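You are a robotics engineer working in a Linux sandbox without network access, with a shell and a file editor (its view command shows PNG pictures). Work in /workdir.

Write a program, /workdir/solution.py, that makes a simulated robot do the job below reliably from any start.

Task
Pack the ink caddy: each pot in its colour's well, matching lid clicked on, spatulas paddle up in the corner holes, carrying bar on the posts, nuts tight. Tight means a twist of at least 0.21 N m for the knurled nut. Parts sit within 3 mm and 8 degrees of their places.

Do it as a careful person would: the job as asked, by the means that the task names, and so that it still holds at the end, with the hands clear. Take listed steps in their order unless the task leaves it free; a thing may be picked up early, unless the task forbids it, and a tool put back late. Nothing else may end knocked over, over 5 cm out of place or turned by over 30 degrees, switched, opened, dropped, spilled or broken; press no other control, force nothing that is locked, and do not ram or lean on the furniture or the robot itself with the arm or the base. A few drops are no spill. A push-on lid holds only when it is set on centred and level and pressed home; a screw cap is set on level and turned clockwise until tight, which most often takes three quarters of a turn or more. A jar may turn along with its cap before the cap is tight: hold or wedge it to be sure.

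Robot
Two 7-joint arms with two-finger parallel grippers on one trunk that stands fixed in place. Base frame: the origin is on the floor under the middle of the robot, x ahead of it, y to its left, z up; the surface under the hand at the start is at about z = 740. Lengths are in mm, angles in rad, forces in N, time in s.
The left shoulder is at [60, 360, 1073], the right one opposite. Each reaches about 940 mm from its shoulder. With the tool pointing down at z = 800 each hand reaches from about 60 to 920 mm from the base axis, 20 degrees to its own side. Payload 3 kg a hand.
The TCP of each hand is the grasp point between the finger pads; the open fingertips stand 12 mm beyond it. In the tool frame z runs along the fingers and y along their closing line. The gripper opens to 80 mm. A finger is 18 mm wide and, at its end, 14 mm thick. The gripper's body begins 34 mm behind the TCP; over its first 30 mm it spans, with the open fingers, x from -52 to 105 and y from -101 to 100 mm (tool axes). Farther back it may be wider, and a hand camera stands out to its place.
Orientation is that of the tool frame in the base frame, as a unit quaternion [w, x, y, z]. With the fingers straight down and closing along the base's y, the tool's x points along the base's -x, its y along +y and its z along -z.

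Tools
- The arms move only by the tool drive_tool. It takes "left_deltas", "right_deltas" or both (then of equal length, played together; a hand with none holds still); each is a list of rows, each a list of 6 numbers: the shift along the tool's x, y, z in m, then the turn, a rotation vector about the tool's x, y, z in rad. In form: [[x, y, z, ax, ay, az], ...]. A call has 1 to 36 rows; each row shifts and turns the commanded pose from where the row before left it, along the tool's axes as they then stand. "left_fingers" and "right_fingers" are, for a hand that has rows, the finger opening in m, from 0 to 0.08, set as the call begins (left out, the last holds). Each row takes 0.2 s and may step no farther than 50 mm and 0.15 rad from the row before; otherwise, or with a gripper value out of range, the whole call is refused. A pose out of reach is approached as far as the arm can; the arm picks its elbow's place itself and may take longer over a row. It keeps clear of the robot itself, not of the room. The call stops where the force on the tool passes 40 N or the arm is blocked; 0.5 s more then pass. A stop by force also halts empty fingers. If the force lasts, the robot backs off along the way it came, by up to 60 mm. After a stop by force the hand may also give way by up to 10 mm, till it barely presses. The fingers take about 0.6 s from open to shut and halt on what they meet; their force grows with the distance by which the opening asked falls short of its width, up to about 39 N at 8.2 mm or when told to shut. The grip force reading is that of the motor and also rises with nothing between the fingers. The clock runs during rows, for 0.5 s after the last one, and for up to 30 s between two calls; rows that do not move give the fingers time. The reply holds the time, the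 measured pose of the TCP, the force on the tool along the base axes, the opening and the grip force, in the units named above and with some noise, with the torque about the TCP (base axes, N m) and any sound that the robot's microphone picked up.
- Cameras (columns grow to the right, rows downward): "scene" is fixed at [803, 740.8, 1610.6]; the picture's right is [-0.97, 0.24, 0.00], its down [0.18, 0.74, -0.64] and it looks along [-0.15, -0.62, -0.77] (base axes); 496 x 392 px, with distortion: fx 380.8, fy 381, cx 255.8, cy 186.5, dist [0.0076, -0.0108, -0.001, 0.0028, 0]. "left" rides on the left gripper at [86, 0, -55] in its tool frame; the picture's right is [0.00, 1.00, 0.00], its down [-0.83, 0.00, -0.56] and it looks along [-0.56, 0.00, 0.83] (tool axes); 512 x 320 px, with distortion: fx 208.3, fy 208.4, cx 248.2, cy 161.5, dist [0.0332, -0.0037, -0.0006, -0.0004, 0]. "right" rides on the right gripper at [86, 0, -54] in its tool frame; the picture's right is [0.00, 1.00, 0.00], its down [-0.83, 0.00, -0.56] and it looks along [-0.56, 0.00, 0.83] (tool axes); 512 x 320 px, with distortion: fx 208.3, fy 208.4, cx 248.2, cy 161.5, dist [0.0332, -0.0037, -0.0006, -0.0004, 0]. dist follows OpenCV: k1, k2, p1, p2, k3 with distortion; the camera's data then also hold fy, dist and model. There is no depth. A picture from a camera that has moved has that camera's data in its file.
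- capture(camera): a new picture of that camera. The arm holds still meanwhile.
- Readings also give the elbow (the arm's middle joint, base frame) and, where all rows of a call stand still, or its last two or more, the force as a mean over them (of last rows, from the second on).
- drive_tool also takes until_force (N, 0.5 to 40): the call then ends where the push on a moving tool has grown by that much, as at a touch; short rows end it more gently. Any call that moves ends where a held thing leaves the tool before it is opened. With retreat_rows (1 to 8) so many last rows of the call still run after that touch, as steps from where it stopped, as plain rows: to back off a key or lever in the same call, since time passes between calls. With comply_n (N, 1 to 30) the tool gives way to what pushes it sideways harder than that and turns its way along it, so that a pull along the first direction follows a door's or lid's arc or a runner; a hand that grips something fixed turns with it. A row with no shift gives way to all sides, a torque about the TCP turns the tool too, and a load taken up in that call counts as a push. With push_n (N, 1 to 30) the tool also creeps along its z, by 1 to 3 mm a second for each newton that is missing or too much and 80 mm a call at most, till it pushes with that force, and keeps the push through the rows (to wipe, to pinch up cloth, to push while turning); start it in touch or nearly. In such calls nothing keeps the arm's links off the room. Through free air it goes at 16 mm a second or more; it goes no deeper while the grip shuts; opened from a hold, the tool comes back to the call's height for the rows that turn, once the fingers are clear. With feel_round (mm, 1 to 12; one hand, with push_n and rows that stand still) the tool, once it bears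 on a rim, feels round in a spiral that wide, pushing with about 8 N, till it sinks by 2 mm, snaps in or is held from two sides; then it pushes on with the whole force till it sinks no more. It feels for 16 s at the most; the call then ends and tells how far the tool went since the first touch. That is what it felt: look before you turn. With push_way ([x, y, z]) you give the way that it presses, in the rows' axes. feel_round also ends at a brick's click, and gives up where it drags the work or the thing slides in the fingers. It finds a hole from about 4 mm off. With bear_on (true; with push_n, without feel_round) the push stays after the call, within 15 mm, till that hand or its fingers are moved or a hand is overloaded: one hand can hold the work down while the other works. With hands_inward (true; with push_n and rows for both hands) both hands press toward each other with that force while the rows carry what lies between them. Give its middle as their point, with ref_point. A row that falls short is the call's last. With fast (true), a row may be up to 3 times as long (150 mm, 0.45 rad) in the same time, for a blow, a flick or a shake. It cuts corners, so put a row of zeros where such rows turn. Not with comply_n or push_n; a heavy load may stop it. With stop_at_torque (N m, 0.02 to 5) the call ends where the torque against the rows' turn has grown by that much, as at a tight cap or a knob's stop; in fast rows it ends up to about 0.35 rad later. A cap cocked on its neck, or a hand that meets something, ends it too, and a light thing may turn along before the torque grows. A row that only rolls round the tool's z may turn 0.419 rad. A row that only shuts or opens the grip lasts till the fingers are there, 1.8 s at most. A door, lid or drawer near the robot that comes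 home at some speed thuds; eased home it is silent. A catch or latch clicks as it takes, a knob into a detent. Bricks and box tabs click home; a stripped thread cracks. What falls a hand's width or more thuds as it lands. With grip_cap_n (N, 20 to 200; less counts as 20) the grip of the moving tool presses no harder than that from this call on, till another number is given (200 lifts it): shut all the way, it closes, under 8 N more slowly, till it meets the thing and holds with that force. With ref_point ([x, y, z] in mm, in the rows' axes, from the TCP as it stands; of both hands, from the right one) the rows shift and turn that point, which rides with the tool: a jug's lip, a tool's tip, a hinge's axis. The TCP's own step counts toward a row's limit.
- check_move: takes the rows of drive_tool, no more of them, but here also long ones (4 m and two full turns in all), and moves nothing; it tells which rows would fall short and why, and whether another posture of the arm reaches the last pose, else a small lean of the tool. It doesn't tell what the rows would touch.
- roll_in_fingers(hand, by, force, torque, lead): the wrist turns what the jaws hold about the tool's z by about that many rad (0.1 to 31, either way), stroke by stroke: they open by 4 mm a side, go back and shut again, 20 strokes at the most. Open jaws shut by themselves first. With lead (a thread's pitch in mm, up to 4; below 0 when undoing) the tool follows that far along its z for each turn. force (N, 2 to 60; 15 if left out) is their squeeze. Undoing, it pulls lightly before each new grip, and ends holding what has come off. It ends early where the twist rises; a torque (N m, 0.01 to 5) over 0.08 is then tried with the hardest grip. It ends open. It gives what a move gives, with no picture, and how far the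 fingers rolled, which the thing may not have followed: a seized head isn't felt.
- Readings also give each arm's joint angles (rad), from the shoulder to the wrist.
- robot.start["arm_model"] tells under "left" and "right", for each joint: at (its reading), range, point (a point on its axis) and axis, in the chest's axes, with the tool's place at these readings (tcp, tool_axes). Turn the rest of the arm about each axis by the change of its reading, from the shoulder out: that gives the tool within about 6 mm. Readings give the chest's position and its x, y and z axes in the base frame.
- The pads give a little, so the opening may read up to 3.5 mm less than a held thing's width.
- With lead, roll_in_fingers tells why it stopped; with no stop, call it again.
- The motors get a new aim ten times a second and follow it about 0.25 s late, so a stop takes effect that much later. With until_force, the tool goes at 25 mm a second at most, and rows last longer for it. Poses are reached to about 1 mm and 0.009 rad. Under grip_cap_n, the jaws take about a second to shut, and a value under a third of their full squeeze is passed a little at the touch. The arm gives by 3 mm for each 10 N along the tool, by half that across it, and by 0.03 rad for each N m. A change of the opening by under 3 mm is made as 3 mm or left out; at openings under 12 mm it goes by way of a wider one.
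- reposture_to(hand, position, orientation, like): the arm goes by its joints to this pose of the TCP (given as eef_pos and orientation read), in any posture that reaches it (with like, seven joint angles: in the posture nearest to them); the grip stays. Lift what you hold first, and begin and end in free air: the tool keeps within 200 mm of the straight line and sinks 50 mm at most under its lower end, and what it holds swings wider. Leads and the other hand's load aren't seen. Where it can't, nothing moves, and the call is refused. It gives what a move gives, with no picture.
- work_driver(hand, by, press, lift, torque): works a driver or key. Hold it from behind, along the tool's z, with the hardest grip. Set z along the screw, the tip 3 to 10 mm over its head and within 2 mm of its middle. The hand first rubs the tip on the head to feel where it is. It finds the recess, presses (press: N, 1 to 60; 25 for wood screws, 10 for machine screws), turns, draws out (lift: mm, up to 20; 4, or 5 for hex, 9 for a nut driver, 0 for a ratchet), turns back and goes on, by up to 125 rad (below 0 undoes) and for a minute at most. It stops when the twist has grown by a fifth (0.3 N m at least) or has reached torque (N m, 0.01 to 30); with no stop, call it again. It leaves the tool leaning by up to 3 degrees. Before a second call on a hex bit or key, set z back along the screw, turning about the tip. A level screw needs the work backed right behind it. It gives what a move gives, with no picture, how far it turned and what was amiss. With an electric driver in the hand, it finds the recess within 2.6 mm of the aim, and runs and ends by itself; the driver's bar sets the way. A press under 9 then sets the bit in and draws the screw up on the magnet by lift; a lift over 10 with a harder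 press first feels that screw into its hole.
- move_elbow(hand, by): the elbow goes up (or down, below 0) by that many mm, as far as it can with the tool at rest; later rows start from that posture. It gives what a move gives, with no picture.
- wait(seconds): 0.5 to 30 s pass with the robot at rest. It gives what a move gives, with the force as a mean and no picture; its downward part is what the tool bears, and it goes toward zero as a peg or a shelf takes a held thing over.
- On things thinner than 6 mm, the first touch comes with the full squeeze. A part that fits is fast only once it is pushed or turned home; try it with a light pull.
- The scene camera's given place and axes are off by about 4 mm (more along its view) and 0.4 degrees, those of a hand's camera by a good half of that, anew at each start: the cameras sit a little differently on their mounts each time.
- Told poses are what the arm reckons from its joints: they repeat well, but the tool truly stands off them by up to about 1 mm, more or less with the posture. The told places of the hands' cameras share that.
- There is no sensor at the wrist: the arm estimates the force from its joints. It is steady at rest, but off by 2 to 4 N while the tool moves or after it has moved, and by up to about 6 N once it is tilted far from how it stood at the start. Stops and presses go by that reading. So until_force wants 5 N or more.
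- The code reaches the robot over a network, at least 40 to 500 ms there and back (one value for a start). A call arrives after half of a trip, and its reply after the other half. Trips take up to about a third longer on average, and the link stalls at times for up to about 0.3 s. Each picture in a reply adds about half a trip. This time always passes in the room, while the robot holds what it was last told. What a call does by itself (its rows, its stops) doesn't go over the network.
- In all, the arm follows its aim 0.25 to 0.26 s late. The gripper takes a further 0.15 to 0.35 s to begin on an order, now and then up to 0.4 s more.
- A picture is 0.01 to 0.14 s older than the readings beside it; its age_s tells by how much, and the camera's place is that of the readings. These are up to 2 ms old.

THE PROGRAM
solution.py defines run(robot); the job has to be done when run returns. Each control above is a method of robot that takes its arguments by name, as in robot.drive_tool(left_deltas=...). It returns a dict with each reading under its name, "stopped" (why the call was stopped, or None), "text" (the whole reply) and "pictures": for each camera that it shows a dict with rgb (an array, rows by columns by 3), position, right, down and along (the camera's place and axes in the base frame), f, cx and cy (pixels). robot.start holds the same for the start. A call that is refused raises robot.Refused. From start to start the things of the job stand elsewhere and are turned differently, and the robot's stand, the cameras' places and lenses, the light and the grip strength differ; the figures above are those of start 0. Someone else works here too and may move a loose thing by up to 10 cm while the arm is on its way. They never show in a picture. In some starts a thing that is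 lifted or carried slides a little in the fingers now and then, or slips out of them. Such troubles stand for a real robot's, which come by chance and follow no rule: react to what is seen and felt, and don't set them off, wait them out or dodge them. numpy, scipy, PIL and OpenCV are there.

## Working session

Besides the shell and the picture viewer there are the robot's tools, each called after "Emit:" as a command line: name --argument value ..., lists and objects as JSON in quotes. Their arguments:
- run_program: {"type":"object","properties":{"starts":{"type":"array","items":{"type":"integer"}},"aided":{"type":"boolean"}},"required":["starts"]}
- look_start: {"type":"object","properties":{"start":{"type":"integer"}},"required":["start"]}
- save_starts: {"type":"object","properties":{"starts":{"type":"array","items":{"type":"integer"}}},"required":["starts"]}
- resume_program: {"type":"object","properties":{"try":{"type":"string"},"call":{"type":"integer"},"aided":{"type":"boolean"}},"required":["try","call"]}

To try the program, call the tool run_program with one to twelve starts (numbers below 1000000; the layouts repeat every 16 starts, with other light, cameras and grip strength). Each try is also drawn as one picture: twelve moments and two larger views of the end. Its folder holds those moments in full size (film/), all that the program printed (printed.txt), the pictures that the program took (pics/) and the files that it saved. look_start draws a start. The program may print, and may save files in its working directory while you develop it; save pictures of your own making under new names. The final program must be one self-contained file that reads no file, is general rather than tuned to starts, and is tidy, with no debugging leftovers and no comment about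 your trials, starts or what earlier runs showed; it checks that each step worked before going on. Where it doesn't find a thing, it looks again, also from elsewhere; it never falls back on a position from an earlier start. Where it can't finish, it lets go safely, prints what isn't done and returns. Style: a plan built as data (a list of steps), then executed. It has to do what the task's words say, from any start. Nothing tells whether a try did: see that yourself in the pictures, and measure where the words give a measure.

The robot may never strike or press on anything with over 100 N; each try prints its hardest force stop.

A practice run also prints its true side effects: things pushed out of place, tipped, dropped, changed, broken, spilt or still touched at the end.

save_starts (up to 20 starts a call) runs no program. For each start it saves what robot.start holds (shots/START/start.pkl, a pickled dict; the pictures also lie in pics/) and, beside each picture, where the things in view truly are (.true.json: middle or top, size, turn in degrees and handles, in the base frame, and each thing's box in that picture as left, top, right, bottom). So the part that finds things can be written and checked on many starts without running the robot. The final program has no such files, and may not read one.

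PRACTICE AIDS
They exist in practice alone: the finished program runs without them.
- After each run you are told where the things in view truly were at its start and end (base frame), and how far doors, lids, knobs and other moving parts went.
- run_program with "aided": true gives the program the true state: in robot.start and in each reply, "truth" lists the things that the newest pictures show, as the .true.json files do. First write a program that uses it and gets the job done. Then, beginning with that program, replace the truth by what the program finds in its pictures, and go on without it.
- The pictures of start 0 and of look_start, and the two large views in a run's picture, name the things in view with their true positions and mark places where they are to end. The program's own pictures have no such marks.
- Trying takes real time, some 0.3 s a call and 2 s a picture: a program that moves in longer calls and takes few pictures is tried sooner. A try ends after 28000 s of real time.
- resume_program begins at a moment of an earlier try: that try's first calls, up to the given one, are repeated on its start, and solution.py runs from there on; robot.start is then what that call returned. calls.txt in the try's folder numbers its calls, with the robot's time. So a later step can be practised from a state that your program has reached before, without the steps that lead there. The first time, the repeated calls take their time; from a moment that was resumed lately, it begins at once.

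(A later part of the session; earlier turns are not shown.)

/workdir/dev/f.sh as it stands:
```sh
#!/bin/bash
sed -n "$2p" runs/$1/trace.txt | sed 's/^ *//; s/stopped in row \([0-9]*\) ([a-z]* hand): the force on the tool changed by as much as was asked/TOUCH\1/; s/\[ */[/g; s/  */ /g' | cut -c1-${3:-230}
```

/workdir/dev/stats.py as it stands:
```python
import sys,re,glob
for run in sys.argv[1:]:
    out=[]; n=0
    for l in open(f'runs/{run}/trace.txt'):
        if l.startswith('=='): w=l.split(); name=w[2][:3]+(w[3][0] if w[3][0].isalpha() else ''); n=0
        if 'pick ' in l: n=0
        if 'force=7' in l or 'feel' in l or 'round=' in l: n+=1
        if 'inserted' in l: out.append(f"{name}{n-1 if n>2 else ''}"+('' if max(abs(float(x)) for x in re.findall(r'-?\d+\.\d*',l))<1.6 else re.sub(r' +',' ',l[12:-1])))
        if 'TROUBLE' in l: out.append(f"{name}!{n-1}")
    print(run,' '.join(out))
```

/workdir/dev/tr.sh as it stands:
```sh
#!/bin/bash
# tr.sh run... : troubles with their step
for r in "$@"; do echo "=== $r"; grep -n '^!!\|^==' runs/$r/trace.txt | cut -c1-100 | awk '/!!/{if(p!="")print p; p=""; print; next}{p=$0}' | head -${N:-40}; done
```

Emit:
run_program --starts '[2,100,101,102,103,104,105,106,107,108,109,110]'

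```text
start 2: the program ran to its end; ended at 980 s after 318 calls; force stops 0; side effects: none; picture: runs/011_start2/film.png
truly, at the start (base frame, mm): red ink pot middle [811.0, 285.0, 777.0], turned -90.0 degrees; yellow ink pot middle [603.0, 226.0, 777.0], turned 162.0 degrees; blue ink pot middle [699.0, 360.0, 777.0], turned -91.0 degrees; green ink pot middle [811.0, 370.0, 777.0], turned -90.0 degrees; black ink pot middle [721.0, 285.0, 777.0], turned -90.0 degrees; pink ink pot middle [594.0, 293.0, 777.0], turned -92.0 degrees; pot spatula middle [666.0, 455.0, 810.0], turned -90.0 degrees; pot spatula middle [741.0, 455.0, 810.0], turned -90.0 degrees; pot spatula middle [666.0, -340.0, 810.0], turned -90.0 degrees; pot spatula middle [741.0, -340.0, 810.0], turned -90.0 degrees; carrying bar middle [883.0, 60.0, 765.0], turned -90.0 degrees; red lid middle [631.0, -253.0, 758.0], turned -90.0 degrees; yellow lid middle [861.0, -259.0, 758.0], turned 4.0 degrees; blue lid middle [649.0, -171.0, 758.0], turned 100.0 degrees; green lid middle [721.0, -165.0, 758.0], turned -90.0 degrees; black lid middle [721.0, -253.0, 758.0], turned -90.0 degrees
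truly, at the end (base frame, mm): red ink pot middle [795.0, 133.0, 783.0], turned -170.0 degrees; yellow ink pot middle [795.0, 61.0, 783.0], turned 151.0 degrees; blue ink pot middle [796.0, -13.0, 783.0], turned 169.0 degrees; green ink pot middle [715.0, 135.0, 783.0], turned -90.0 degrees; black ink pot middle [715.0, 60.0, 783.0], turned -111.0 degrees; pink ink pot middle [716.0, -13.0, 783.0], turned -112.0 degrees; pot spatula middle [690.0, 196.0, 816.0], turned -90.0 degrees; pot spatula middle [813.0, 195.0, 816.0], turned -91.0 degrees; pot spatula middle [688.0, -76.0, 816.0], turned -91.0 degrees; pot spatula middle [813.0, -77.0, 816.0], turned -91.0 degrees; carrying bar middle [752.0, 61.0, 849.0], turned -90.0 degrees; red lid middle [795.0, 133.0, 806.0], turned 10.0 degrees; yellow lid middle [795.0, 61.0, 806.0], turned 74.0 degrees; blue lid middle [796.0, -13.0, 806.0], turned 120.0 degrees; green lid middle [715.0, 135.0, 806.0], turned -70.0 degrees; black lid middle [715.0, 60.0, 806.0], turned -70.0 degrees
The caddy is packed.
real 1361 cpu 59 troubles 0

start 100: the program ran to its end; ended at 1682 s after 585 calls; force stops 3, the hardest at 50 N; side effects: none; picture: runs/011_start100/film.png
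truly, at the start (base frame, mm): red ink pot middle [811.0, 335.0, 777.0], turned -90.0 degrees; yellow ink pot middle [631.0, 335.0, 777.0], turned -90.0 degrees; blue ink pot middle [721.0, 420.0, 777.0], turned -90.0 degrees; green ink pot middle [837.0, 408.0, 777.0], turned 120.0 degrees; black ink pot middle [727.0, 344.0, 777.0], turned 92.0 degrees; pink ink pot middle [581.0, 417.0, 777.0], turned 47.0 degrees; pot spatula middle [666.0, 505.0, 810.0], turned -90.0 degrees; pot spatula middle [741.0, 505.0, 810.0], turned -90.0 degrees; pot spatula middle [666.0, -290.0, 810.0], turned -90.0 degrees; pot spatula middle [741.0, -290.0, 810.0], turned -90.0 degrees; carrying bar middle [883.0, 110.0, 765.0], turned -90.0 degrees; red lid middle [631.0, -203.0, 758.0], turned -90.0 degrees; yellow lid middle [867.0, -218.0, 758.0], turned 50.0 degrees; blue lid middle [631.0, -115.0, 758.0], turned -90.0 degrees; green lid middle [721.0, -115.0, 758.0], turned -90.0 degrees; black lid middle [721.0, -203.0, 758.0], turned -90.0 degrees
truly, at the end (base frame, mm): red ink pot middle [745.0, 67.0, 783.0], turned -133.0 degrees; yellow ink pot middle [714.0, -1.0, 783.0], turned -134.0 degrees; blue ink pot middle [685.0, -69.0, 783.0], turned 97.0 degrees; green ink pot middle [673.0, 100.0, 783.0], turned 147.0 degrees; black ink pot middle [641.0, 32.0, 783.0], turned 58.0 degrees; pink ink pot middle [612.0, -36.0, 783.0], turned -17.0 degrees; pot spatula middle [673.0, 166.0, 816.0], turned -115.0 degrees; pot spatula middle [787.0, 117.0, 816.0], turned -114.0 degrees; pot spatula middle [561.0, -76.0, 816.0], turned -118.0 degrees; pot spatula middle [681.0, -129.0, 816.0], turned -112.0 degrees; carrying bar middle [674.0, 17.0, 849.0], turned -114.0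 degrees; red lid middle [745.0, 67.0, 806.0], turned -83.0 degrees; yellow lid middle [714.0, -1.0, 806.0], turned 106.0 degrees; blue lid middle [685.0, -69.0, 806.0], turned -134.0 degrees; green lid middle [673.0, 100.0, 806.0], turned -113.0 degrees; black lid middle [641.0, 32.0, 806.0], turned -25.0 degrees
Giving up: the nut is not found
Not done: nut
real 2194 cpu 125 troubles 16

start 101: the program ran to its end; ended at 984 s after 322 calls; force stops 0; side effects: none; picture: runs/011_start101/film.png
truly, at the start (base frame, mm): red ink pot middle [712.0, 439.0, 777.0], turned 16.0 degrees; yellow ink pot middle [553.0, 345.0, 777.0], turned -65.0 degrees; blue ink pot middle [621.0, 420.0, 777.0], turned -90.0 degrees; green ink pot middle [779.0, 353.0, 777.0], turned -10.0 degrees; black ink pot middle [621.0, 335.0, 777.0], turned -90.0 degrees; pink ink pot middle [516.0, 242.0, 777.0], turned -4.0 degrees; pot spatula middle [566.0, 505.0, 810.0], turned -90.0 degrees; pot spatula middle [641.0, 505.0, 810.0], turned -90.0 degrees; pot spatula middle [566.0, -290.0, 810.0], turned -90.0 degrees; pot spatula middle [641.0, -290.0, 810.0], turned -90.0 degrees; carrying bar middle [783.0, 110.0, 765.0], turned -90.0 degrees; red lid middle [531.0, -203.0, 758.0], turned -90.0 degrees; yellow lid middle [754.0, -206.0, 758.0], turned -148.0 degrees; blue lid middle [531.0, -115.0, 758.0], turned -90.0 degrees; green lid middle [621.0, -115.0, 758.0], turned -90.0 degrees; black lid middle [621.0, -203.0, 758.0], turned -90.0 degrees
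truly, at the end (base frame, mm): red ink pot middle [696.0, 185.0, 783.0], turned 16.0 degrees; yellow ink pot middle [696.0, 111.0, 783.0], turned -65.0 degrees; blue ink pot middle [695.0, 36.0, 783.0], turned -111.0 degrees; green ink pot middle [616.0, 185.0, 783.0], turned 10.0 degrees; black ink pot middle [616.0, 111.0, 783.0], turned -111.0 degrees; pink ink pot middle [616.0, 37.0, 783.0], turned -23.0 degrees; pot spatula middle [590.0, 247.0, 816.0], turned -92.0 degrees; pot spatula middle [713.0, 247.0, 816.0], turned -92.0 degrees; pot spatula middle [588.0, -26.0, 816.0], turned -86.0 degrees; pot spatula middle [713.0, -26.0, 816.0], turned -90.0 degrees; carrying bar middle [651.0, 110.0, 849.0], turned -91.0 degrees; red lid middle [696.0, 185.0, 806.0], turned -120.0 degrees; yellow lid middle [696.0, 111.0, 806.0], turned -129.0 degrees; blue lid middle [695.0, 36.0, 806.0], turned -90.0 degrees; green lid middle [616.0, 185.0, 806.0], turned -71.0 degrees; black lid middle [616.0, 111.0, 806.0], turned -72.0 degrees
The caddy is packed.
real 1496 cpu 65 troubles 1

start 102: the program ran to its end; ended at 1137 s after 372 calls; force stops 0; side effects: none; picture: runs/011_start102/film.png
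truly, at the start (base frame, mm): red ink pot middle [698.0, 273.0, 777.0], turned 48.0 degrees; yellow ink pot middle [531.0, 235.0, 777.0], turned -90.0 degrees; blue ink pot middle [510.0, 135.0, 777.0], turned 81.0 degrees; green ink pot middle [614.0, 322.0, 777.0], turned -136.0 degrees; black ink pot middle [621.0, 235.0, 777.0], turned -90.0 degrees; pink ink pot middle [531.0, 320.0, 777.0], turned -90.0 degrees; pot spatula middle [566.0, 405.0, 810.0], turned -90.0 degrees; pot spatula middle [641.0, 405.0, 810.0], turned -90.0 degrees; pot spatula middle [566.0, -390.0, 810.0], turned -90.0 degrees; pot spatula middle [641.0, -390.0, 810.0], turned -90.0 degrees; carrying bar middle [783.0, 10.0, 765.0], turned -90.0 degrees; red lid middle [501.0, -303.0, 758.0], turned -120.0 degrees; yellow lid middle [711.0, -303.0, 758.0], turned -90.0 degrees; blue lid middle [500.0, -197.0, 758.0], turned 101.0 degrees; green lid middle [621.0, -215.0, 758.0], turned -90.0 degrees; black lid middle [595.0, -304.0, 758.0], turned 89.0 degrees
truly, at the end (base frame, mm): red ink pot middle [696.0, 84.0, 783.0], turned 79.0 degrees; yellow ink pot middle [695.0, 11.0, 783.0], turned -100.0 degrees; blue ink pot middle [696.0, -63.0, 783.0], turned 71.0 degrees; green ink pot middle [615.0, 84.0, 783.0], turned -156.0 degrees; black ink pot middle [615.0, 11.0, 783.0], turned -105.0 degrees; pink ink pot middle [616.0, -62.0, 783.0], turned -110.0 degrees; pot spatula middle [589.0, 147.0, 816.0], turned -90.0 degrees; pot spatula middle [712.0, 147.0, 816.0], turned -89.0 degrees; pot spatula middle [588.0, -126.0, 816.0], turned -90.0 degrees; pot spatula middle [713.0, -126.0, 816.0], turned -90.0 degrees; carrying bar middle [651.0, 9.0, 849.0], turned -90.0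 degrees; red lid middle [696.0, 84.0, 806.0], turned -60.0 degrees; yellow lid middle [695.0, 11.0, 806.0], turned -60.0 degrees; blue lid middle [696.0, -63.0, 806.0], turned 99.0 degrees; green lid middle [615.0, 84.0, 806.0], turned -70.0 degrees; black lid middle [615.0, 11.0, 806.0], turned 100.0 degrees
The caddy is packed.
real 1502 cpu 73 troubles 8

start 103: the program ran to its end; ended at 979 s after 316 calls; force stops 0; side effects: none; picture: runs/011_start103/film.png
truly, at the start (base frame, mm): red ink pot middle [691.0, 239.0, 777.0], turned 66.0 degrees; yellow ink pot middle [490.0, 230.0, 777.0], turned -114.0 degrees; blue ink pot middle [736.0, 332.0, 777.0], turned 12.0 degrees; green ink pot middle [615.0, 235.0, 777.0], turned -106.0 degrees; black ink pot middle [779.0, 258.0, 777.0], turned -98.0 degrees; pink ink pot middle [639.0, 320.0, 777.0], turned -5.0 degrees; pot spatula middle [566.0, 405.0, 810.0], turned -90.0 degrees; pot spatula middle [641.0, 405.0, 810.0], turned -90.0 degrees; pot spatula middle [566.0, -390.0, 810.0], turned -90.0 degrees; pot spatula middle [641.0, -390.0, 810.0], turned -90.0 degrees; carrying bar middle [783.0, 10.0, 765.0], turned -90.0 degrees; red lid middle [522.0, -277.0, 758.0], turned -171.0 degrees; yellow lid middle [719.0, -305.0, 758.0], turned 86.0 degrees; blue lid middle [487.0, -193.0, 758.0], turned 161.0 degrees; green lid middle [581.0, -201.0, 758.0], turned 89.0 degrees; black lid middle [604.0, -284.0, 758.0], turned 103.0 degrees
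truly, at the end (base frame, mm): red ink pot middle [693.0, 83.0, 783.0], turned 96.0 degrees; yellow ink pot middle [693.0, 10.0, 783.0], turned -124.0 degrees; blue ink pot middle [693.0, -64.0, 783.0], turned -18.0 degrees; green ink pot middle [613.0, 83.0, 783.0], turned -116.0 degrees; black ink pot middle [613.0, 10.0, 783.0], turned -97.0 degrees; pink ink pot middle [613.0, -64.0, 783.0], turned -55.0 degrees; pot spatula middle [587.0, 146.0, 816.0], turned -90.0 degrees; pot spatula middle [710.0, 146.0, 816.0], turned -91.0 degrees; pot spatula middle [588.0, -126.0, 816.0], turned -89.0 degrees; pot spatula middle [712.0, -126.0, 816.0], turned -89.0 degrees; carrying bar middle [650.0, 10.0, 849.0], turned -90.0 degrees; red lid middle [693.0, 83.0, 806.0], turned -141.0 degrees; yellow lid middle [693.0, 10.0, 806.0], turned 117.0 degrees; blue lid middle [693.0, -64.0, 806.0], turned -139.0 degrees; green lid middle [613.0, 83.0, 806.0], turned 109.0 degrees; black lid middle [613.0, 10.0, 806.0], turned 143.0 degrees
The caddy is packed.
real 1467 cpu 63 troubles 1

start 104: the program ran to its end; ended at 450 s after 236 calls; force stops 1, the hardest at 43 N; side effects: none; picture: runs/011_start104/film.png
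truly, at the start (base frame, mm): red ink pot middle [771.0, 305.0, 777.0], turned 92.0 degrees; yellow ink pot middle [503.0, 210.0, 777.0], turned 6.0 degrees; blue ink pot middle [621.0, 370.0, 777.0], turned -90.0 degrees; green ink pot middle [518.0, 302.0, 777.0], turned -74.0 degrees; black ink pot middle [621.0, 285.0, 777.0], turned -90.0 degrees; pink ink pot middle [554.0, 374.0, 777.0], turned 83.0 degrees; pot spatula middle [566.0, 455.0, 810.0], turned -90.0 degrees; pot spatula middle [641.0, 455.0, 810.0], turned -90.0 degrees; pot spatula middle [566.0, -340.0, 810.0], turned -90.0 degrees; pot spatula middle [641.0, -340.0, 810.0], turned -90.0 degrees; carrying bar middle [783.0, 60.0, 765.0], turned -90.0 degrees; red lid middle [531.0, -253.0, 758.0], turned -90.0 degrees; yellow lid middle [711.0, -253.0, 758.0], turned -90.0 degrees; blue lid middle [531.0, -165.0, 758.0], turned -90.0 degrees; green lid middle [621.0, -165.0, 758.0], turned -90.0 degrees; black lid middle [621.0, -253.0, 758.0], turned -90.0 degrees
truly, at the end (base frame, mm): red ink pot middle [695.0, 133.0, 783.0], turned 112.0 degrees; yellow ink pot middle [511.0, 118.0, 776.0], turned -90.0 degrees; blue ink pot middle [695.0, -13.0, 783.0], turned -111.0 degrees; green ink pot middle [615.0, 135.0, 783.0], turned -124.0 degrees; black ink pot middle [614.0, 61.0, 783.0], turned -110.0 degrees; pink ink pot middle [615.0, -13.0, 783.0], turned 33.0 degrees; pot spatula middle [566.0, 455.0, 810.0], turned -90.0 degrees; pot spatula middle [641.0, 455.0, 810.0], turned -90.0 degrees; pot spatula middle [566.0, -340.0, 810.0], turned -90.0 degrees; pot spatula middle [641.0, -340.0, 810.0], turned -90.0 degrees; carrying bar middle [326.0, 75.0, 745.0], turned -90.0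 degrees; red lid middle [531.0, -253.0, 758.0], turned -90.0 degrees; yellow lid middle [711.0, -253.0, 758.0], turned -90.0 degrees; blue lid middle [531.0, -165.0, 758.0], turned -90.0 degrees; green lid middle [621.0, -165.0, 758.0], turned -90.0 degrees; black lid middle [621.0, -253.0, 758.0], turned -90.0 degrees
Giving up: the yellow pot is not found
Not done: yellow pot, red lid, yellow lid, blue lid, green lid, black lid, pink lid, carrying bar, nut, nut, spatula, spatula, spatula, spatula
real 551 cpu 49 troubles 8

start 105: the program ran to its end; ended at 1128 s after 488 calls; force stops 0; side effects: none; picture: runs/011_start105/film.png
truly, at the start (base frame, mm): red ink pot middle [747.0, 243.0, 777.0], turned -117.0 degrees; yellow ink pot middle [568.0, 223.0, 777.0], turned -55.0 degrees; blue ink pot middle [671.0, 320.0, 777.0], turned -90.0 degrees; green ink pot middle [774.0, 319.0, 777.0], turned -157.0 degrees; black ink pot middle [671.0, 235.0, 777.0], turned -90.0 degrees; pink ink pot middle [553.0, 332.0, 777.0], turned 66.0 degrees; pot spatula middle [616.0, 405.0, 810.0], turned -90.0 degrees; pot spatula middle [691.0, 405.0, 810.0], turned -90.0 degrees; pot spatula middle [616.0, -390.0, 810.0], turned -90.0 degrees; pot spatula middle [691.0, -390.0, 810.0], turned -90.0 degrees; carrying bar middle [833.0, 10.0, 765.0], turned -90.0 degrees; red lid middle [532.0, -258.0, 758.0], turned -99.0 degrees; yellow lid middle [825.0, -307.0, 758.0], turned -65.0 degrees; blue lid middle [534.0, -169.0, 758.0], turned 167.0 degrees; green lid middle [671.0, -215.0, 758.0], turned -90.0 degrees; black lid middle [671.0, -303.0, 758.0], turned -90.0 degrees
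truly, at the end (base frame, mm): red ink pot middle [761.0, 69.0, 783.0], turned -151.0 degrees; yellow ink pot middle [756.0, -4.0, 783.0], turned -99.0 degrees; blue ink pot middle [751.0, -78.0, 783.0], turned 116.0 degrees; green ink pot middle [681.0, 76.0, 783.0], turned -60.0 degrees; black ink pot middle [677.0, 1.0, 783.0], turned -114.0 degrees; pink ink pot middle [672.0, -73.0, 783.0], turned 32.0 degrees; pot spatula middle [659.0, 138.0, 816.0], turned -91.0 degrees; pot spatula middle [783.0, 130.0, 816.0], turned -93.0 degrees; pot spatula middle [641.0, -133.0, 816.0], turned -94.0 degrees; pot spatula middle [764.0, -142.0, 816.0], turned -94.0 degrees; carrying bar middle [713.0, -3.0, 849.0], turned -94.0 degrees; red lid middle [761.0, 69.0, 806.0], turned -143.0 degrees; yellow lid middle [756.0, -4.0, 806.0], turned -48.0 degrees; blue lid middle [751.0, -78.0, 806.0], turned 173.0 degrees; green lid middle [681.0, 76.0, 806.0], turned -73.0 degrees; black lid middle [677.0, 1.0, 806.0], turned -63.0 degrees
Giving up: the nut cannot be gripped where it is
Not done: nut, nut
real 1499 cpu 126 troubles 15

start 106: the program ran to its end; ended at 1081 s after 322 calls; force stops 0; side effects: none; picture: runs/011_start106/film.png
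truly, at the start (base frame, mm): red ink pot middle [868.0, 402.0, 777.0], turned 67.0 degrees; yellow ink pot middle [607.0, 327.0, 777.0], turned -83.0 degrees; blue ink pot middle [721.0, 470.0, 777.0], turned -90.0 degrees; green ink pot middle [811.0, 470.0, 777.0], turned -90.0 degrees; black ink pot middle [703.0, 400.0, 777.0], turned 135.0 degrees; pink ink pot middle [594.0, 474.0, 777.0], turned 75.0 degrees; pot spatula middle [666.0, 555.0, 810.0], turned -90.0 degrees; pot spatula middle [741.0, 555.0, 810.0], turned -90.0 degrees; pot spatula middle [666.0, -240.0, 810.0], turned -90.0 degrees; pot spatula middle [741.0, -240.0, 810.0], turned -90.0 degrees; carrying bar middle [883.0, 160.0, 765.0], turned -90.0 degrees; red lid middle [615.0, -143.0, 758.0], turned -33.0 degrees; yellow lid middle [811.0, -153.0, 758.0], turned -90.0 degrees; blue lid middle [606.0, -43.0, 758.0], turned -139.0 degrees; green lid middle [721.0, -65.0, 758.0], turned -90.0 degrees; black lid middle [721.0, -153.0, 758.0], turned -90.0 degrees
truly, at the end (base frame, mm): red ink pot middle [796.0, 234.0, 783.0], turned 108.0 degrees; yellow ink pot middle [795.0, 160.0, 783.0], turned -94.0 degrees; blue ink pot middle [795.0, 85.0, 783.0], turned -130.0 degrees; green ink pot middle [715.0, 234.0, 783.0], turned -100.0 degrees; black ink pot middle [715.0, 160.0, 783.0], turned 114.0 degrees; pink ink pot middle [715.0, 86.0, 783.0], turned 45.0 degrees; pot spatula middle [690.0, 296.0, 816.0], turned -91.0 degrees; pot spatula middle [813.0, 296.0, 816.0], turned -90.0 degrees; pot spatula middle [689.0, 23.0, 816.0], turned -87.0 degrees; pot spatula middle [812.0, 24.0, 816.0], turned 90.0 degrees; carrying bar middle [752.0, 160.0, 849.0], turned -90.0 degrees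; red lid middle [796.0, 234.0, 806.0], turned -3.0 degrees; yellow lid middle [795.0, 160.0, 806.0], turned -110.0 degrees; blue lid middle [795.0, 85.0, 806.0], turned -150.0 degrees; green lid middle [715.0, 234.0, 806.0], turned -80.0 degrees; black lid middle [715.0, 160.0, 806.0], turned -70.0 degrees
The caddy is packed.
real 1583 cpu 62 troubles 0

start 107: the program ran to its end; ended at 812 s after 377 calls; force stops 0; side effects: none; picture: runs/011_start107/film.png
truly, at the start (base frame, mm): red ink pot middle [801.0, 351.0, 777.0], turned -159.0 degrees; yellow ink pot middle [572.0, 284.0, 777.0], turned 100.0 degrees; blue ink pot middle [693.0, 406.0, 777.0], turned 39.0 degrees; green ink pot middle [778.0, 433.0, 777.0], turned 164.0 degrees; black ink pot middle [671.0, 335.0, 777.0], turned -90.0 degrees; pink ink pot middle [549.0, 406.0, 777.0], turned 130.0 degrees; pot spatula middle [616.0, 505.0, 810.0], turned -90.0 degrees; pot spatula middle [691.0, 505.0, 810.0], turned -90.0 degrees; pot spatula middle [616.0, -290.0, 810.0], turned -90.0 degrees; pot spatula middle [691.0, -290.0, 810.0], turned -90.0 degrees; carrying bar middle [833.0, 110.0, 765.0], turned -90.0 degrees; red lid middle [581.0, -203.0, 758.0], turned -90.0 degrees; yellow lid middle [804.0, -216.0, 758.0], turned 120.0 degrees; blue lid middle [557.0, -93.0, 758.0], turned 126.0 degrees; green lid middle [671.0, -115.0, 758.0], turned -90.0 degrees; black lid middle [661.0, -213.0, 758.0], turned 149.0 degrees
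truly, at the end (base frame, mm): red ink pot middle [746.0, 185.0, 783.0], turned -139.0 degrees; yellow ink pot middle [747.0, 110.0, 783.0], turned 99.0 degrees; blue ink pot middle [746.0, 37.0, 783.0], turned 8.0 degrees; green ink pot middle [665.0, 185.0, 783.0], turned 174.0 degrees; black ink pot middle [666.0, 111.0, 783.0], turned -110.0 degrees; pink ink pot middle [666.0, 37.0, 783.0], turned 60.0 degrees; pot spatula middle [639.0, 246.0, 816.0], turned -90.0 degrees; pot spatula middle [717.0, 360.0, 758.0], turned 174.0 degrees; pot spatula middle [640.0, -27.0, 816.0], turned -89.0 degrees; pot spatula middle [764.0, -26.0, 816.0], turned -90.0 degrees; carrying bar middle [390.0, 113.0, 745.0], turned -90.0 degrees; red lid middle [746.0, 185.0, 806.0], turned -110.0 degrees; yellow lid middle [747.0, 110.0, 806.0], turned -133.0 degrees; blue lid middle [746.0, 37.0, 806.0], turned 168.0 degrees; green lid middle [665.0, 185.0, 806.0], turned -70.0 degrees; black lid middle [666.0, 111.0, 806.0], turned 169.0 degrees
Giving up: the spatula is not found
Not done: carrying bar, nut, nut, spatula
real 908 cpu 61 troubles 8

start 108: the program ran to its end; ended at 1412 s after 534 calls; force stops 6, the hardest at 101 N; side effects: none; picture: runs/011_start108/film.png
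truly, at the start (base frame, mm): red ink pot middle [721.0, 333.0, 777.0], turned -86.0 degrees; yellow ink pot middle [506.0, 325.0, 777.0], turned 3.0 degrees; blue ink pot middle [728.0, 413.0, 777.0], turned -54.0 degrees; green ink pot middle [499.0, 246.0, 777.0], turned -61.0 degrees; black ink pot middle [617.0, 364.0, 777.0], turned -120.0 degrees; pink ink pot middle [531.0, 420.0, 777.0], turned -90.0 degrees; pot spatula middle [566.0, 505.0, 810.0], turned -90.0 degrees; pot spatula middle [641.0, 505.0, 810.0], turned -90.0 degrees; pot spatula middle [566.0, -290.0, 810.0], turned -90.0 degrees; pot spatula middle [641.0, -290.0, 810.0], turned -90.0 degrees; carrying bar middle [783.0, 110.0, 765.0], turned -90.0 degrees; red lid middle [484.0, -199.0, 758.0], turned -56.0 degrees; yellow lid middle [711.0, -203.0, 758.0], turned -90.0 degrees; blue lid middle [531.0, -115.0, 758.0], turned -90.0 degrees; green lid middle [621.0, -115.0, 758.0], turned -90.0 degrees; black lid middle [621.0, -203.0, 758.0], turned -90.0 degrees
truly, at the end (base frame, mm): red ink pot middle [562.0, 127.0, 783.0], turned -66.0 degrees; yellow ink pot middle [598.0, 63.0, 783.0], turned 13.0 degrees; blue ink pot middle [637.0, 0.0, 783.0], turned -55.0 degrees; green ink pot middle [493.0, 87.0, 783.0], turned -31.0 degrees; black ink pot middle [530.0, 23.0, 783.0], turned -110.0 degrees; pink ink pot middle [566.0, -40.0, 783.0], turned -110.0 degrees; pot spatula middle [438.0, 122.0, 816.0], turned -58.0 degrees; pot spatula middle [546.0, 190.0, 816.0], turned -59.0 degrees; pot spatula middle [575.0, -108.0, 816.0], turned -71.0 degrees; pot spatula middle [683.0, -46.0, 816.0], turned -58.0 degrees; carrying bar middle [560.0, 42.0, 849.0], turned -60.0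 degrees; red lid middle [562.0, 127.0, 806.0], turned 14.0 degrees; yellow lid middle [598.0, 63.0, 806.0], turned -40.0 degrees; blue lid middle [637.0, 0.0, 806.0], turned -69.0 degrees; green lid middle [493.0, 87.0, 806.0], turned -40.0 degrees; black lid middle [530.0, 23.0, 806.0], turned -40.0 degrees
Giving up: the right arm does not reach its pose
Not done: nut, nut
real 1810 cpu 108 troubles 23

start 109: the program ran to its end; ended at 958 s after 318 calls; force stops 0; side effects: none; picture: runs/011_start109/film.png
truly, at the start (base frame, mm): red ink pot middle [751.0, 289.0, 777.0], turned 56.0 degrees; yellow ink pot middle [568.0, 349.0, 777.0], turned 61.0 degrees; blue ink pot middle [685.0, 388.0, 777.0], turned -69.0 degrees; green ink pot middle [803.0, 375.0, 777.0], turned 109.0 degrees; black ink pot middle [671.0, 285.0, 777.0], turned -90.0 degrees; pink ink pot middle [537.0, 206.0, 777.0], turned 155.0 degrees; pot spatula middle [616.0, 455.0, 810.0], turned -90.0 degrees; pot spatula middle [691.0, 455.0, 810.0], turned -90.0 degrees; pot spatula middle [616.0, -340.0, 810.0], turned -90.0 degrees; pot spatula middle [691.0, -340.0, 810.0], turned -90.0 degrees; carrying bar middle [833.0, 60.0, 765.0], turned -90.0 degrees; red lid middle [554.0, -260.0, 758.0], turned 156.0 degrees; yellow lid middle [761.0, -253.0, 758.0], turned -90.0 degrees; blue lid middle [547.0, -173.0, 758.0], turned 95.0 degrees; green lid middle [671.0, -165.0, 758.0], turned -90.0 degrees; black lid middle [671.0, -253.0, 758.0], turned -90.0 degrees
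truly, at the end (base frame, mm): red ink pot middle [745.0, 133.0, 783.0], turned 36.0 degrees; yellow ink pot middle [745.0, 59.0, 783.0], turned 42.0 degrees; blue ink pot middle [744.0, -14.0, 783.0], turned -120.0 degrees; green ink pot middle [664.0, 133.0, 783.0], turned 99.0 degrees; black ink pot middle [665.0, 61.0, 783.0], turned -111.0 degrees; pink ink pot middle [665.0, -14.0, 783.0], turned 145.0 degrees; pot spatula middle [639.0, 197.0, 816.0], turned -90.0 degrees; pot spatula middle [762.0, 196.0, 816.0], turned -90.0 degrees; pot spatula middle [639.0, -77.0, 816.0], turned -88.0 degrees; pot spatula middle [763.0, -76.0, 816.0], turned -90.0 degrees; carrying bar middle [701.0, 60.0, 849.0], turned -90.0 degrees; red lid middle [745.0, 133.0, 806.0], turned -154.0 degrees; yellow lid middle [745.0, 59.0, 806.0], turned -61.0 degrees; blue lid middle [744.0, -14.0, 806.0], turned 84.0 degrees; green lid middle [664.0, 133.0, 806.0], turned -69.0 degrees; black lid middle [665.0, 61.0, 806.0], turned -70.0 degrees
The caddy is packed.
real 1449 cpu 62 troubles 0

start 110: the program ran to its end; ended at 1134 s after 323 calls; force stops 0; side effects: none; picture: runs/011_start110/film.png
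truly, at the start (base frame, mm): red ink pot middle [761.0, 385.0, 777.0], turned -90.0 degrees; yellow ink pot middle [549.0, 319.0, 777.0], turned 154.0 degrees; blue ink pot middle [671.0, 470.0, 777.0], turned -90.0 degrees; green ink pot middle [744.0, 485.0, 777.0], turned 138.0 degrees; black ink pot middle [649.0, 398.0, 777.0], turned 20.0 degrees; pink ink pot middle [543.0, 443.0, 777.0], turned -179.0 degrees; pot spatula middle [616.0, 555.0, 810.0], turned -90.0 degrees; pot spatula middle [691.0, 555.0, 810.0], turned -90.0 degrees; pot spatula middle [616.0, -240.0, 810.0], turned -90.0 degrees; pot spatula middle [691.0, -240.0, 810.0], turned -90.0 degrees; carrying bar middle [833.0, 160.0, 765.0], turned -90.0 degrees; red lid middle [531.0, -132.0, 758.0], turned -93.0 degrees; yellow lid middle [765.0, -165.0, 758.0], turned 108.0 degrees; blue lid middle [559.0, -27.0, 758.0], turned -132.0 degrees; green lid middle [671.0, -65.0, 758.0], turned -90.0 degrees; black lid middle [671.0, -153.0, 758.0], turned -90.0 degrees
truly, at the end (base frame, mm): red ink pot middle [745.0, 235.0, 783.0], turned -120.0 degrees; yellow ink pot middle [746.0, 161.0, 783.0], turned 144.0 degrees; blue ink pot middle [745.0, 87.0, 783.0], turned -110.0 degrees; green ink pot middle [664.0, 235.0, 783.0], turned 78.0 degrees; black ink pot middle [666.0, 160.0, 783.0], turned -19.0 degrees; pink ink pot middle [665.0, 86.0, 783.0], turned 141.0 degrees; pot spatula middle [639.0, 296.0, 816.0], turned -90.0 degrees; pot spatula middle [763.0, 296.0, 816.0], turned -90.0 degrees; pot spatula middle [639.0, 24.0, 816.0], turned -90.0 degrees; pot spatula middle [762.0, 25.0, 816.0], turned -90.0 degrees; carrying bar middle [701.0, 161.0, 849.0], turned -90.0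 degrees; red lid middle [745.0, 235.0, 806.0], turned -53.0 degrees; yellow lid middle [746.0, 161.0, 806.0], turned 57.0 degrees; blue lid middle [745.0, 87.0, 806.0], turned -151.0 degrees; green lid middle [664.0, 235.0, 806.0], turned -40.0 degrees; black lid middle [666.0, 160.0, 806.0], turned 0.0 degrees
The caddy is packed.
real 1563 cpu 67 troubles 0
```

```bash
cd /workdir; N=60 dev/tr.sh 011_start{100,101,102,103,104,105,107,108} | cut -c1-130; python3 dev/stats.py 011_start{2,101,102,103,106,109,110}
```

```text
=== 011_start100
519:== screw_on nut [580.0 41.3 752.1 y0.0 t0.0]
549:!! TROUBLE the nut does not run down its stud
554:!! TROUBLE the left arm was stopped: stopped in row 12 (left hand): the force on the tool passed
557:!! TROUBLE the left arm was stopped: stopped in row 8 (left hand): the force on the tool passed 
560:!! TROUBLE the left arm was stopped: stopped in row 10 (left hand): the force on the tool passed
562:!! LOST nut [619.9 -106.4 852.1 y39.7 t0.5]
565:== screw_on nut None
599:!! LOST nut [311.4 614.8 744.0 y65.4 t27.2]
634:!! LOST nut [609.8 -481.1 746.9 y-136.4 t44.2]
669:!! LOST nut [311.9 635.5 743.4 y80.4 t22.3]
701:!! TROUBLE the nut is not found
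706:== screw_on nut None
735:!! LOST nut [609.6 -481.9 747.0 y-131.1 t45.3]
773:!! LOST nut [611.3 -481.4 747.1 y-145.0 t45.5]
805:!! TROUBLE the nut is not found
810:== screw_on nut None
835:!! TROUBLE the nut is not found
840:== screw_on nut None
864:!! TROUBLE the nut is not found
869:== screw_on nut None
898:!! LOST nut [609.6 -481.3 746.9 y-135.9 t43.7]
931:!! TROUBLE the nut is not found
=== 011_start101
103:== seat pink pot [516.5 242.1 751.9 y0.0 t0.0]
107:!! LOST pink pot [516.5 242.1 751.9 y0.0 t0.0]
=== 011_start102
56:== seat carrying bar [783.6 10.3 760.0 y0.0 t0.1]
66:!! TROUBLE the left arm was stopped: stopped in row 4 (left hand): the held thing left the tool; 
69:!! LOST carrying bar [783.3 10.5 857.8 y-0.0 t0.0]
173:== seat black pot [622.5 234.4 752.1 y0.0 t0.0]
184:!! TROUBLE the left arm was stopped: stopped in row 5 (left hand): the held thing left the tool;
187:!! LOST black pot [621.9 236.4 860.9 y-40.0 t0.3]
227:== seat red pot [698.5 273.9 752.3 y0.0 t0.0]
238:!! TROUBLE the left arm was stopped: stopped in row 5 (left hand): the held thing left the tool;
241:!! LOST red pot [698.0 273.4 847.6 y-129.9 t0.1]
516:== seat spatula [641.6 406.2 752.0 y-2.7 t0.1]
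528:!! TROUBLE the left arm was stopped: stopped in row 5 (left hand): the held thing left the tool;
531:!! LOST spatula [642.2 404.0 788.6 y0.3 t0.1]
=== 011_start103
76:== seat pink pot [639.7 320.3 752.1 y0.0 t0.0]
80:!! LOST pink pot [639.7 320.3 752.1 y0.0 t0.0]
=== 011_start104
149:== seat yellow pot [502.5 210.7 752.3 y0.0 t0.0]
161:!! TROUBLE the left arm was stopped: stopped in row 10 (left hand): the held thing left the tool
164:!! LOST yellow pot [640.9 101.2 818.5 y-27.5 t0.6]
167:== seat yellow pot None
208:!! TROUBLE the yellow pot is not found
213:== seat green pot [517.4 302.7 752.6 y0.0 t0.0]
224:!! TROUBLE the left arm was stopped: stopped in row 14 (left hand): the force on the tool passed
285:== seat yellow pot None
317:!! TROUBLE the yellow pot is not found
322:== seat yellow pot None
354:!! TROUBLE the yellow pot is not found
359:== seat yellow pot None
391:!! TROUBLE the yellow pot is not found
396:== seat yellow pot None
428:!! TROUBLE the yellow pot is not found
=== 011_start105
469:== seat carrying bar [390.2 99.1 740.0 y-0.2 t0.0]
473:!! LOST carrying bar [390.2 99.1 740.0 y-0.2 t0.0]
506:== screw_on nut [519.0 -34.0 754.6 y177.4 t91.5]
544:!! TROUBLE the nut has come off its stud
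547:!! LOST nut [700.9 150.1 851.1 y-39.6 t2.1]
550:== screw_on nut None
587:!! LOST nut [455.6 -619.5 755.4 y126.8 t93.1]
621:!! TROUBLE the nut is not found
626:== screw_on nut [466.3 -149.4 740.1 y0.0 t0.0]
639:!! TROUBLE the caddy is not where it was
654:== screw_on nut [587.6 -200.3 752.0 y0.0 t0.0]
666:!! TROUBLE the caddy is not where it was
681:== screw_on nut None
707:!! TROUBLE the nut cannot be gripped where it is
712:== screw_on nut [792.6 -2.1 755.7 y-178.1 t23.5]
713:!! TROUBLE the nut cannot be gripped where it is
718:== screw_on nut [586.8 -201.4 752.1 y0.0 t0.0]
731:!! TROUBLE the caddy is not where it was
746:== screw_on nut [588.7 -200.3 752.0 y0.0 t0.0]
758:!! TROUBLE the caddy is not where it was
773:== screw_on nut [792.6 -2.1 755.7 y-178.1 t23.5]
774:!! TROUBLE the nut cannot be gripped where it is
779:== screw_on nut [792.6 -2.1 755.7 y-178.1 t23.5]
780:!! TROUBLE the nut cannot be gripped where it is
785:== screw_on nut [587.0 -200.3 752.0 y0.0 t0.0]
797:!! TROUBLE the caddy is not where it was
812:== screw_on nut [586.8 -200.8 752.0 y0.0 t0.0]
824:!! TROUBLE the caddy is not where it was
=== 011_start107
99:== seat pink pot [549.4 406.8 752.3 y0.0 t0.0]
104:!! LOST pink pot [549.4 406.8 752.3 y0.0 t0.0]
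436:== seat spatula [692.9 503.9 752.0 y-1.0 t0.1]
448:!! TROUBLE the left arm was stopped: stopped in row 10 (left hand): the held thing left the tool
451:!! LOST spatula [737.2 341.4 788.2 y0.4 t0.1]
454:== seat spatula None
486:!! TROUBLE the spatula is not found
514:== seat spatula None
537:!! TROUBLE the spatula is not found
542:== seat spatula None
565:!! TROUBLE the spatula is not found
570:== seat spatula None
593:!! TROUBLE the spatula is not found
598:== seat spatula None
621:!! TROUBLE the spatula is not found
=== 011_start108
124:== seat yellow pot [505.4 324.5 752.9 y0.0 t0.0]
128:!! LOST yellow pot [505.4 324.5 752.9 y0.0 t0.0]
517:== screw_on nut [437.0 117.3 739.9 y0.0 t0.0]
539:!! TROUBLE the nut does not run down its stud
544:!! TROUBLE the left arm was stopped: stopped in row 14 (left hand): the force on the tool passed
547:!! TROUBLE the left arm was stopped: stopped in row 10 (left hand): the force on the tool passed
550:!! TROUBLE the left arm was stopped: stopped in row 10 (left hand): the force on the tool passed
552:!! LOST nut [504.6 126.9 852.5 y40.1 t0.3]
555:== screw_on nut None
592:!! LOST nut [388.3 -511.1 755.1 y-50.5 t92.0]
611:!! TROUBLE the right arm does not reach its pose
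616:== screw_on nut [435.9 -52.3 740.1 y0.0 t0.0]
640:!! TROUBLE the caddy is not where it was
645:!! TROUBLE the right arm was stopped: stopped in row 15 (right hand): the force on the tool pass
648:!! TROUBLE the right arm was stopped: stopped in row 8 (right hand): the force on the tool passe
651:!! TROUBLE the right arm was stopped: stopped in row 11 (right hand): the force on the tool pass
653:!! LOST nut [582.5 -110.9 824.9 y100.2 t1.1]
656:== screw_on nut None
666:!! TROUBLE the nut cannot be gripped where it is
671:== screw_on nut [489.1 -355.8 748.5 y90.2 t56.1]
675:!! LOST nut [489.1 -355.8 748.5 y90.2 t56.1]
693:!! TROUBLE the right arm does not reach its pose
698:== screw_on nut None
715:!! TROUBLE the right arm does not reach its pose
720:== screw_on nut [590.8 -150.8 768.0 y67.3 t177.4]
737:!! TROUBLE the right arm does not reach its pose
742:== screw_on nut [590.8 -150.8 768.0 y67.3 t177.4]
760:!! TROUBLE the right arm does not reach its pose
765:== screw_on nut None
783:!! TROUBLE the right arm does not reach its pose
788:== screw_on nut None
806:!! TROUBLE the right arm does not reach its pose
811:== screw_on nut [590.8 -150.8 768.0 y67.3 t177.4]
830:!! TROUBLE the right arm does not reach its pose
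835:== screw_on nut [590.8 -150.8 768.0 y67.3 t177.4]
853:!! TROUBLE the right arm does not reach its pose
011_start2 carb blup pinp yelp blap redp grep grel redl blal yell pinl2 blul spa spa spa spa carb nut nut
011_start101 carb blup pinp yelp blap redp grep grel redl blal yell pinl blul spa spa spa spa carb nut nut
011_start102 carb!0 carb blup pinp yelp blap!0 blap redp!0 redp grep grel redl blal yell pinl2 blul spa spa spa!0 spaN spa carb nut nut
011_start103 carb pinp blup blap yelp grep redp redl grel yell blal blul pinl spa spa spa spa carb nut nut
011_start106 carb pinp blup blap yelp grep redp redl grel yell yell blal blul pinl spa spa spa spa carb nut nut
011_start109 carb[ 0.3 0.7 -1.7] pinp blup blap yelp grep redp redl grel yell blal3 blul pinl spa spa spa spa carb nut nut
011_start110 carb pinp blup blap yelp grep redp redl grel yell blal blul pinl spa spa spa spa carb nut nut nut
```

```bash
cd /workdir; dev/f.sh 011_start100 519,564 250; echo; dev/f.sh 011_start108 517,554 250
```

```text
== screw_on nut [580.0 41.3 752.1 y0.0 t0.0]
#293 t774 l n11 [579.3 40.9 832.5 y-129.9 t0.1] F[2.6, -0.9, -0.7] o50.4 fingers=0.05 
#294 capture left
measure nut [581.4 43.0 752.0 y0.0 t0.0] d[1.3 1.8 -0.1] s0.67 n70
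pick nut left cost 0.1 (0, 0, 10.5) (230, 0, 0) [581.4 43.0 767.0 y-130.0 t0.0]
#295 t776 l n1 [581.4 42.9 816.9 y-129.9 t0.1] F[2.8, -0.2, -2.0] o38.3 fingers=0.038 
#296 t779 l n12 [581.7 42.3 767.7 y-129.9 t0.1] F[0.0, -0.4, -1.6] o38.3 force=7 
#297 t780 l n1 [581.6 42.8 767.7 y-129.9 t0.1] F[1.0, -0.7, -1.9] o29.3 n=60 fingers=0 
#298 t784 l n15 [751.2 -25.6 893.1 y-129.9 t0.1] F[1.5, 0.1, -1.5] o29.3 
#299 capture left
grip nut d[0.1 0.2 0.2] r[0. 0.1 0. ] foot[0.1 0.2 15.4] s 0.57 0.48 0.61 0.39 51
caddy True [750.5 109.9 751.9 y0.3 t0.0] s0.62 n69
#300 t785 l n1 [751.2 -26.7 892.9 y-129.4 t0.1] F[1.7, 0.6, -2.3] o29.3 
#301 t787 l n9 [751.4 -26.7 880.8 y-129.4 t0.1] F[1.6, 1.6, -1.6] o29.3 force=7 TOUCH7
#302 capture left
grip nut d[-0.1 0.1 0. ] r[0. 0.1 0. ] foot[0.1 0.3 15.5] s 0.54 0.56 0.54 0.44 49
#303 t788 l n1 [751.0 -26.7 893.7 y-129.4 t0.1] F[3.0, -0.7, -2.5] o29.3 
#304 capture left
grip nut d[-0. 0. 0.1] r[-0. 0.1 0. ] foot[0.1 0.3 15.5] s 0.58 0.58 0.55 0.48 51
caddy True [750.7 109.9 751.9 y0.3 t0.0] s0.62 n71
#305 t790 l n1 [750.4 -26.1 892.9 y-129.8 t0.5] F[2.4, -0.6, -2.6] o29.3 
#306 t792 l n9 [750.7 -25.9 878.1 y-129.8 t0.3] F[2.0, 0.6, -2.9] o29.3 force=7 TOUCH9
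inserted d[-0.3 0.2 -0.5]
#307 t844 l n0 [750.4 -26.6 876.4 y-126.0 t0.7] F[1.4, -0.6, -1.4] o45.2 by=12.5 force=15 torque=0.3 lead=1.25 fingers rolled: 12.497 strokes: 6
#308 t897 l n0 [750.9 -25.9 875.0 y-122.8 t1.5] F[2.0, 0.3, -2.6] o45.5 by=12.5 force=15 torque=0.3 lead=1.25 fingers rolled: 12.497 strokes: 6
#309 t948 l n0 [750.5 -26.0 874.6 y-120.0 t2.1] F[2.1, 0.2, -1.2] o42.7 by=12.5 force=15 torque=0.3 lead=1.25 fingers rolled: 12.497 strokes: 6
#310 t963 l n0 [749.5 -24.2 874.9 y-113.1 t2.2] F[1.0, 1.2, -2.1] o43.4 by=12.5 force=15 torque=0.3 lead=1.25 fingers rolled: 0.908 strokes: 2 stopped: the twist at the wrist rose to the torque asked for
#311 t1032 l n0 [747.7 -26.8 878.0 y77.8 t1.6] F[2.6, 0.2, -2.5] o43.4 by=-31 force=30 torque=0.5 lead=-1.25 fingers rolled: -15.882 strokes: 6
#312 t1094 l n0 [747.4 -27.0 880.6 y78.3 t1.2] F[1.8, 0.6, -2.8] o42.5 by=-15 force=30 torque=0.5 lead=-1.25 fingers rolled: -12.566 strokes: 5
#313 t1096 l n1 [747.4 -27.0 880.7 y78.3 t1.2] F[1.5, 0.7, -2.8] o27.4 n=60 fingers=0 
!! TROUBLE the nut does not run down its stud
recover
#314 t1097 l n1 [747.4 -27.0 880.7 y78.3 t1.2] F[1.5, 0.7, -2.8] o27.4 
set_down [665.5 -116.1 752.0 y-0.1 t0.0]
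#315 t1101 l n13 [666.2 -121.3 875.2 y59.9 t0.5] F[-0.1, 1.6, -7.3] o27.5 stopped in row 12 (left hand): the force on the tool passed its limit at 50 N (the readings are from after the stop); the commanded pose is now the measured one
!! TROUBLE the left arm was stopped: stopped in row 12 (left hand): the force on the tool passed its limit at 50 N (the readings are from after the stop); the commanded pose is now the measured one
set_down [665.5 -101.1 752.0 y-0.1 t0.0]
#316 t1104 l n9 [665.3 -105.7 869.7 y59.7 t1.1] F[0.2, -0.5, -6.5] o27.7 stopped in row 8 (left hand): the force on the tool passed its limit at 41 N (the readings are from after the stop); the commanded pose is now the measured one
!! TROUBLE the left arm was stopped: stopped in row 8 (left hand): the force on the tool passed its limit at 41 N (the readings are from after the stop); the commanded pose is now the measured one
set_down [620.5 -101.0 752.0 y-0.1 t0.0]
#317 t1107 l n11 [619.8 -106.9 867.9 y39.8 t0.6] F[1.9, 1.0, -7.8] o27.7 stopped in row 10 (left hand): the force on the tool passed its limit at 48 N (the readings are from after the stop); the commanded pose is now the measured one
!! TROUBLE the left arm was stopped: stopped in row 10 (left hand): the force on the tool passed its limit at 48 N (the readings are from after the stop); the commanded pose is now the measured one
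#318 t1108 l n30 [619.8 -106.9 867.9 y39.8 t0.6] F[3.8, 0.1, -10.4] o27.7 force=7 TOUCH2
!! LOST nut [619.9 -106.4 852.1 y39.7 t0.5]
#319 t1109 l n1 [620.0 -107.0 868.3 y39.9 t0.7] F[0.7, 1.6, -1.4] o33.7 fingers=0.034 
#320 t1111 l n3 [619.7 -106.5 911.8 y39.9 t0.6] F[2.7, -1.7, -2.5] o33.7 

== screw_on nut [437.0 117.3 739.9 y0.0 t0.0]
#289 t617 l n10 [436.7 118.0 819.5 y-110.2 t0.3] F[0.9, -2.0, 0.1] o50.2 fingers=0.05 
#290 capture left
measure nut [436.9 117.0 739.9 y0.0 t0.0] d[-0.2 -0.4 0. ] s0.77 n70
pick nut left cost 0.1 (0, 0, 10.5) (250, 0, 0) [436.9 117.0 754.9 y-110.0 t0.0]
#291 t619 l n1 [436.2 117.7 805.2 y-109.7 t0.3] F[1.2, 0.4, -0.1] o38.2 fingers=0.038 
#292 t622 l n13 [437.1 117.7 754.4 y-109.7 t0.3] F[0.1, -3.1, 0.7] o38.2 force=7 
#293 t624 l n1 [437.0 117.8 754.4 y-109.7 t0.3] F[0.2, -3.1, 0.7] o27.6 n=60 fingers=0 
#294 t628 l n16 [650.7 246.7 891.2 y-89.8 t0.3] F[0.8, -1.5, 0.7] o27.6 
#295 capture left
grip nut d[-0.1 0.1 -0.2] r[0. -0.1 -0. ] foot[-0.7 0.1 14.6] s 0.64 0.66 0.55 0.61 51
caddy True [651.1 109.0 751.8 y-0.1 t0.0] s0.68 n139
#296 t629 l n1 [650.7 246.8 892.6 y-89.8 t0.6] F[0.3, -2.0, -0.5] o27.6 
#297 t632 l n9 [650.6 246.2 876.5 y-89.8 t0.3] F[-0.2, -0.4, 0.8] o27.6 force=7 TOUCH8
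inserted d[-0.1 -0.3 -0.6]
#298 t682 l n0 [650.6 246.5 874.8 y-86.8 t1.0] F[1.2, -1.4, -1.1] o42.6 by=12.5 force=15 torque=0.3 lead=1.25 fingers rolled: 12.497 strokes: 6
#299 t734 l n0 [650.4 247.0 874.4 y-83.1 t1.4] F[0.3, -0.1, -1.7] o42.4 by=12.5 force=15 torque=0.3 lead=1.25 fingers rolled: 12.497 strokes: 6
#300 t785 l n0 [650.1 246.3 873.7 y-79.8 t1.3] F[0.0, -0.8, -0.4] o42.4 by=12.5 force=15 torque=0.3 lead=1.25 fingers rolled: 12.497 strokes: 6
#301 t797 l n0 [650.2 246.3 873.8 y-98.7 t1.1] F[0.8, -1.2, 0.4] o42.4 by=12.5 force=15 torque=0.3 lead=1.25 fingers rolled: 0.192 strokes: 2 stopped: the twist at the wrist rose to the torque asked for
#302 t865 l n0 [650.2 246.0 876.4 y122.4 t1.2] F[1.1, -0.5, 0.3] o42.4 by=-31 force=30 torque=0.5 lead=-1.25 fingers rolled: -16.406 strokes: 6
#303 t939 l n0 [648.9 246.2 879.7 y82.5 t1.0] F[-0.1, -1.7, -0.2] o42.4 by=-15 force=30 torque=0.5 lead=-1.25 fingers rolled: -14.992 strokes: 6
#304 t941 l n1 [648.9 246.2 879.7 y82.5 t1.0] F[-0.1, -1.7, -0.2] o27.4 n=60 fingers=0 
!! TROUBLE the nut does not run down its stud
recover
#305 t942 l n1 [648.9 246.2 879.7 y82.5 t1.0] F[0.0, -1.8, -0.1] o27.4 
set_down [504.9 276.9 752.0 y-0.0 t0.0]
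#306 t948 l n15 [505.6 279.1 866.7 y40.0 t0.4] F[-3.0, -0.7, 0.3] o27.6 stopped in row 14 (left hand): the force on the tool passed its limit at 99 N (the readings are from after the stop); the commanded pose is now the measured one
!! TROUBLE the left arm was stopped: stopped in row 14 (left hand): the force on the tool passed its limit at 99 N (the readings are from after the stop); the commanded pose is now the measured one
set_down [504.9 201.9 752.0 y-0.0 t0.0]
#307 t951 l n11 [504.4 202.0 866.8 y40.5 t0.6] F[0.0, -2.3, -10.6] o27.6 stopped in row 10 (left hand): the force on the tool passed its limit at 50 N (the readings are from after the stop); the commanded pose is now the measured one
!! TROUBLE the left arm was stopped: stopped in row 10 (left hand): the force on the tool passed its limit at 50 N (the readings are from after the stop); the commanded pose is now the measured one
set_down [504.8 126.9 752.0 y-0.0 t0.0]
#308 t954 l n11 [503.6 127.3 866.7 y40.4 t0.5] F[-3.8, 3.7, -0.4] o27.6 stopped in row 10 (left hand): the force on the tool passed its limit at 88 N (the readings are from after the stop); the commanded pose is now the measured one
!! TROUBLE the left arm was stopped: stopped in row 10 (left hand): the force on the tool passed its limit at 88 N (the readings are from after the stop); the commanded pose is now the measured one
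#309 t955 l n30 [503.5 127.3 866.8 y40.4 t0.5] F[1.2, -0.7, -7.6] o27.6 force=7 TOUCH3
!! LOST nut [504.6 126.9 852.5 y40.1 t0.3]
#310 t956 l n1 [503.7 127.2 867.0 y40.4 t0.5] F[1.0, -0.6, 0.2] o33.6 fingers=0.034 
#311 t958 l n3 [504.2 127.2 911.6 y40.4 t0.5] F[0.4, 0.5, -1.9] o33.6 
```

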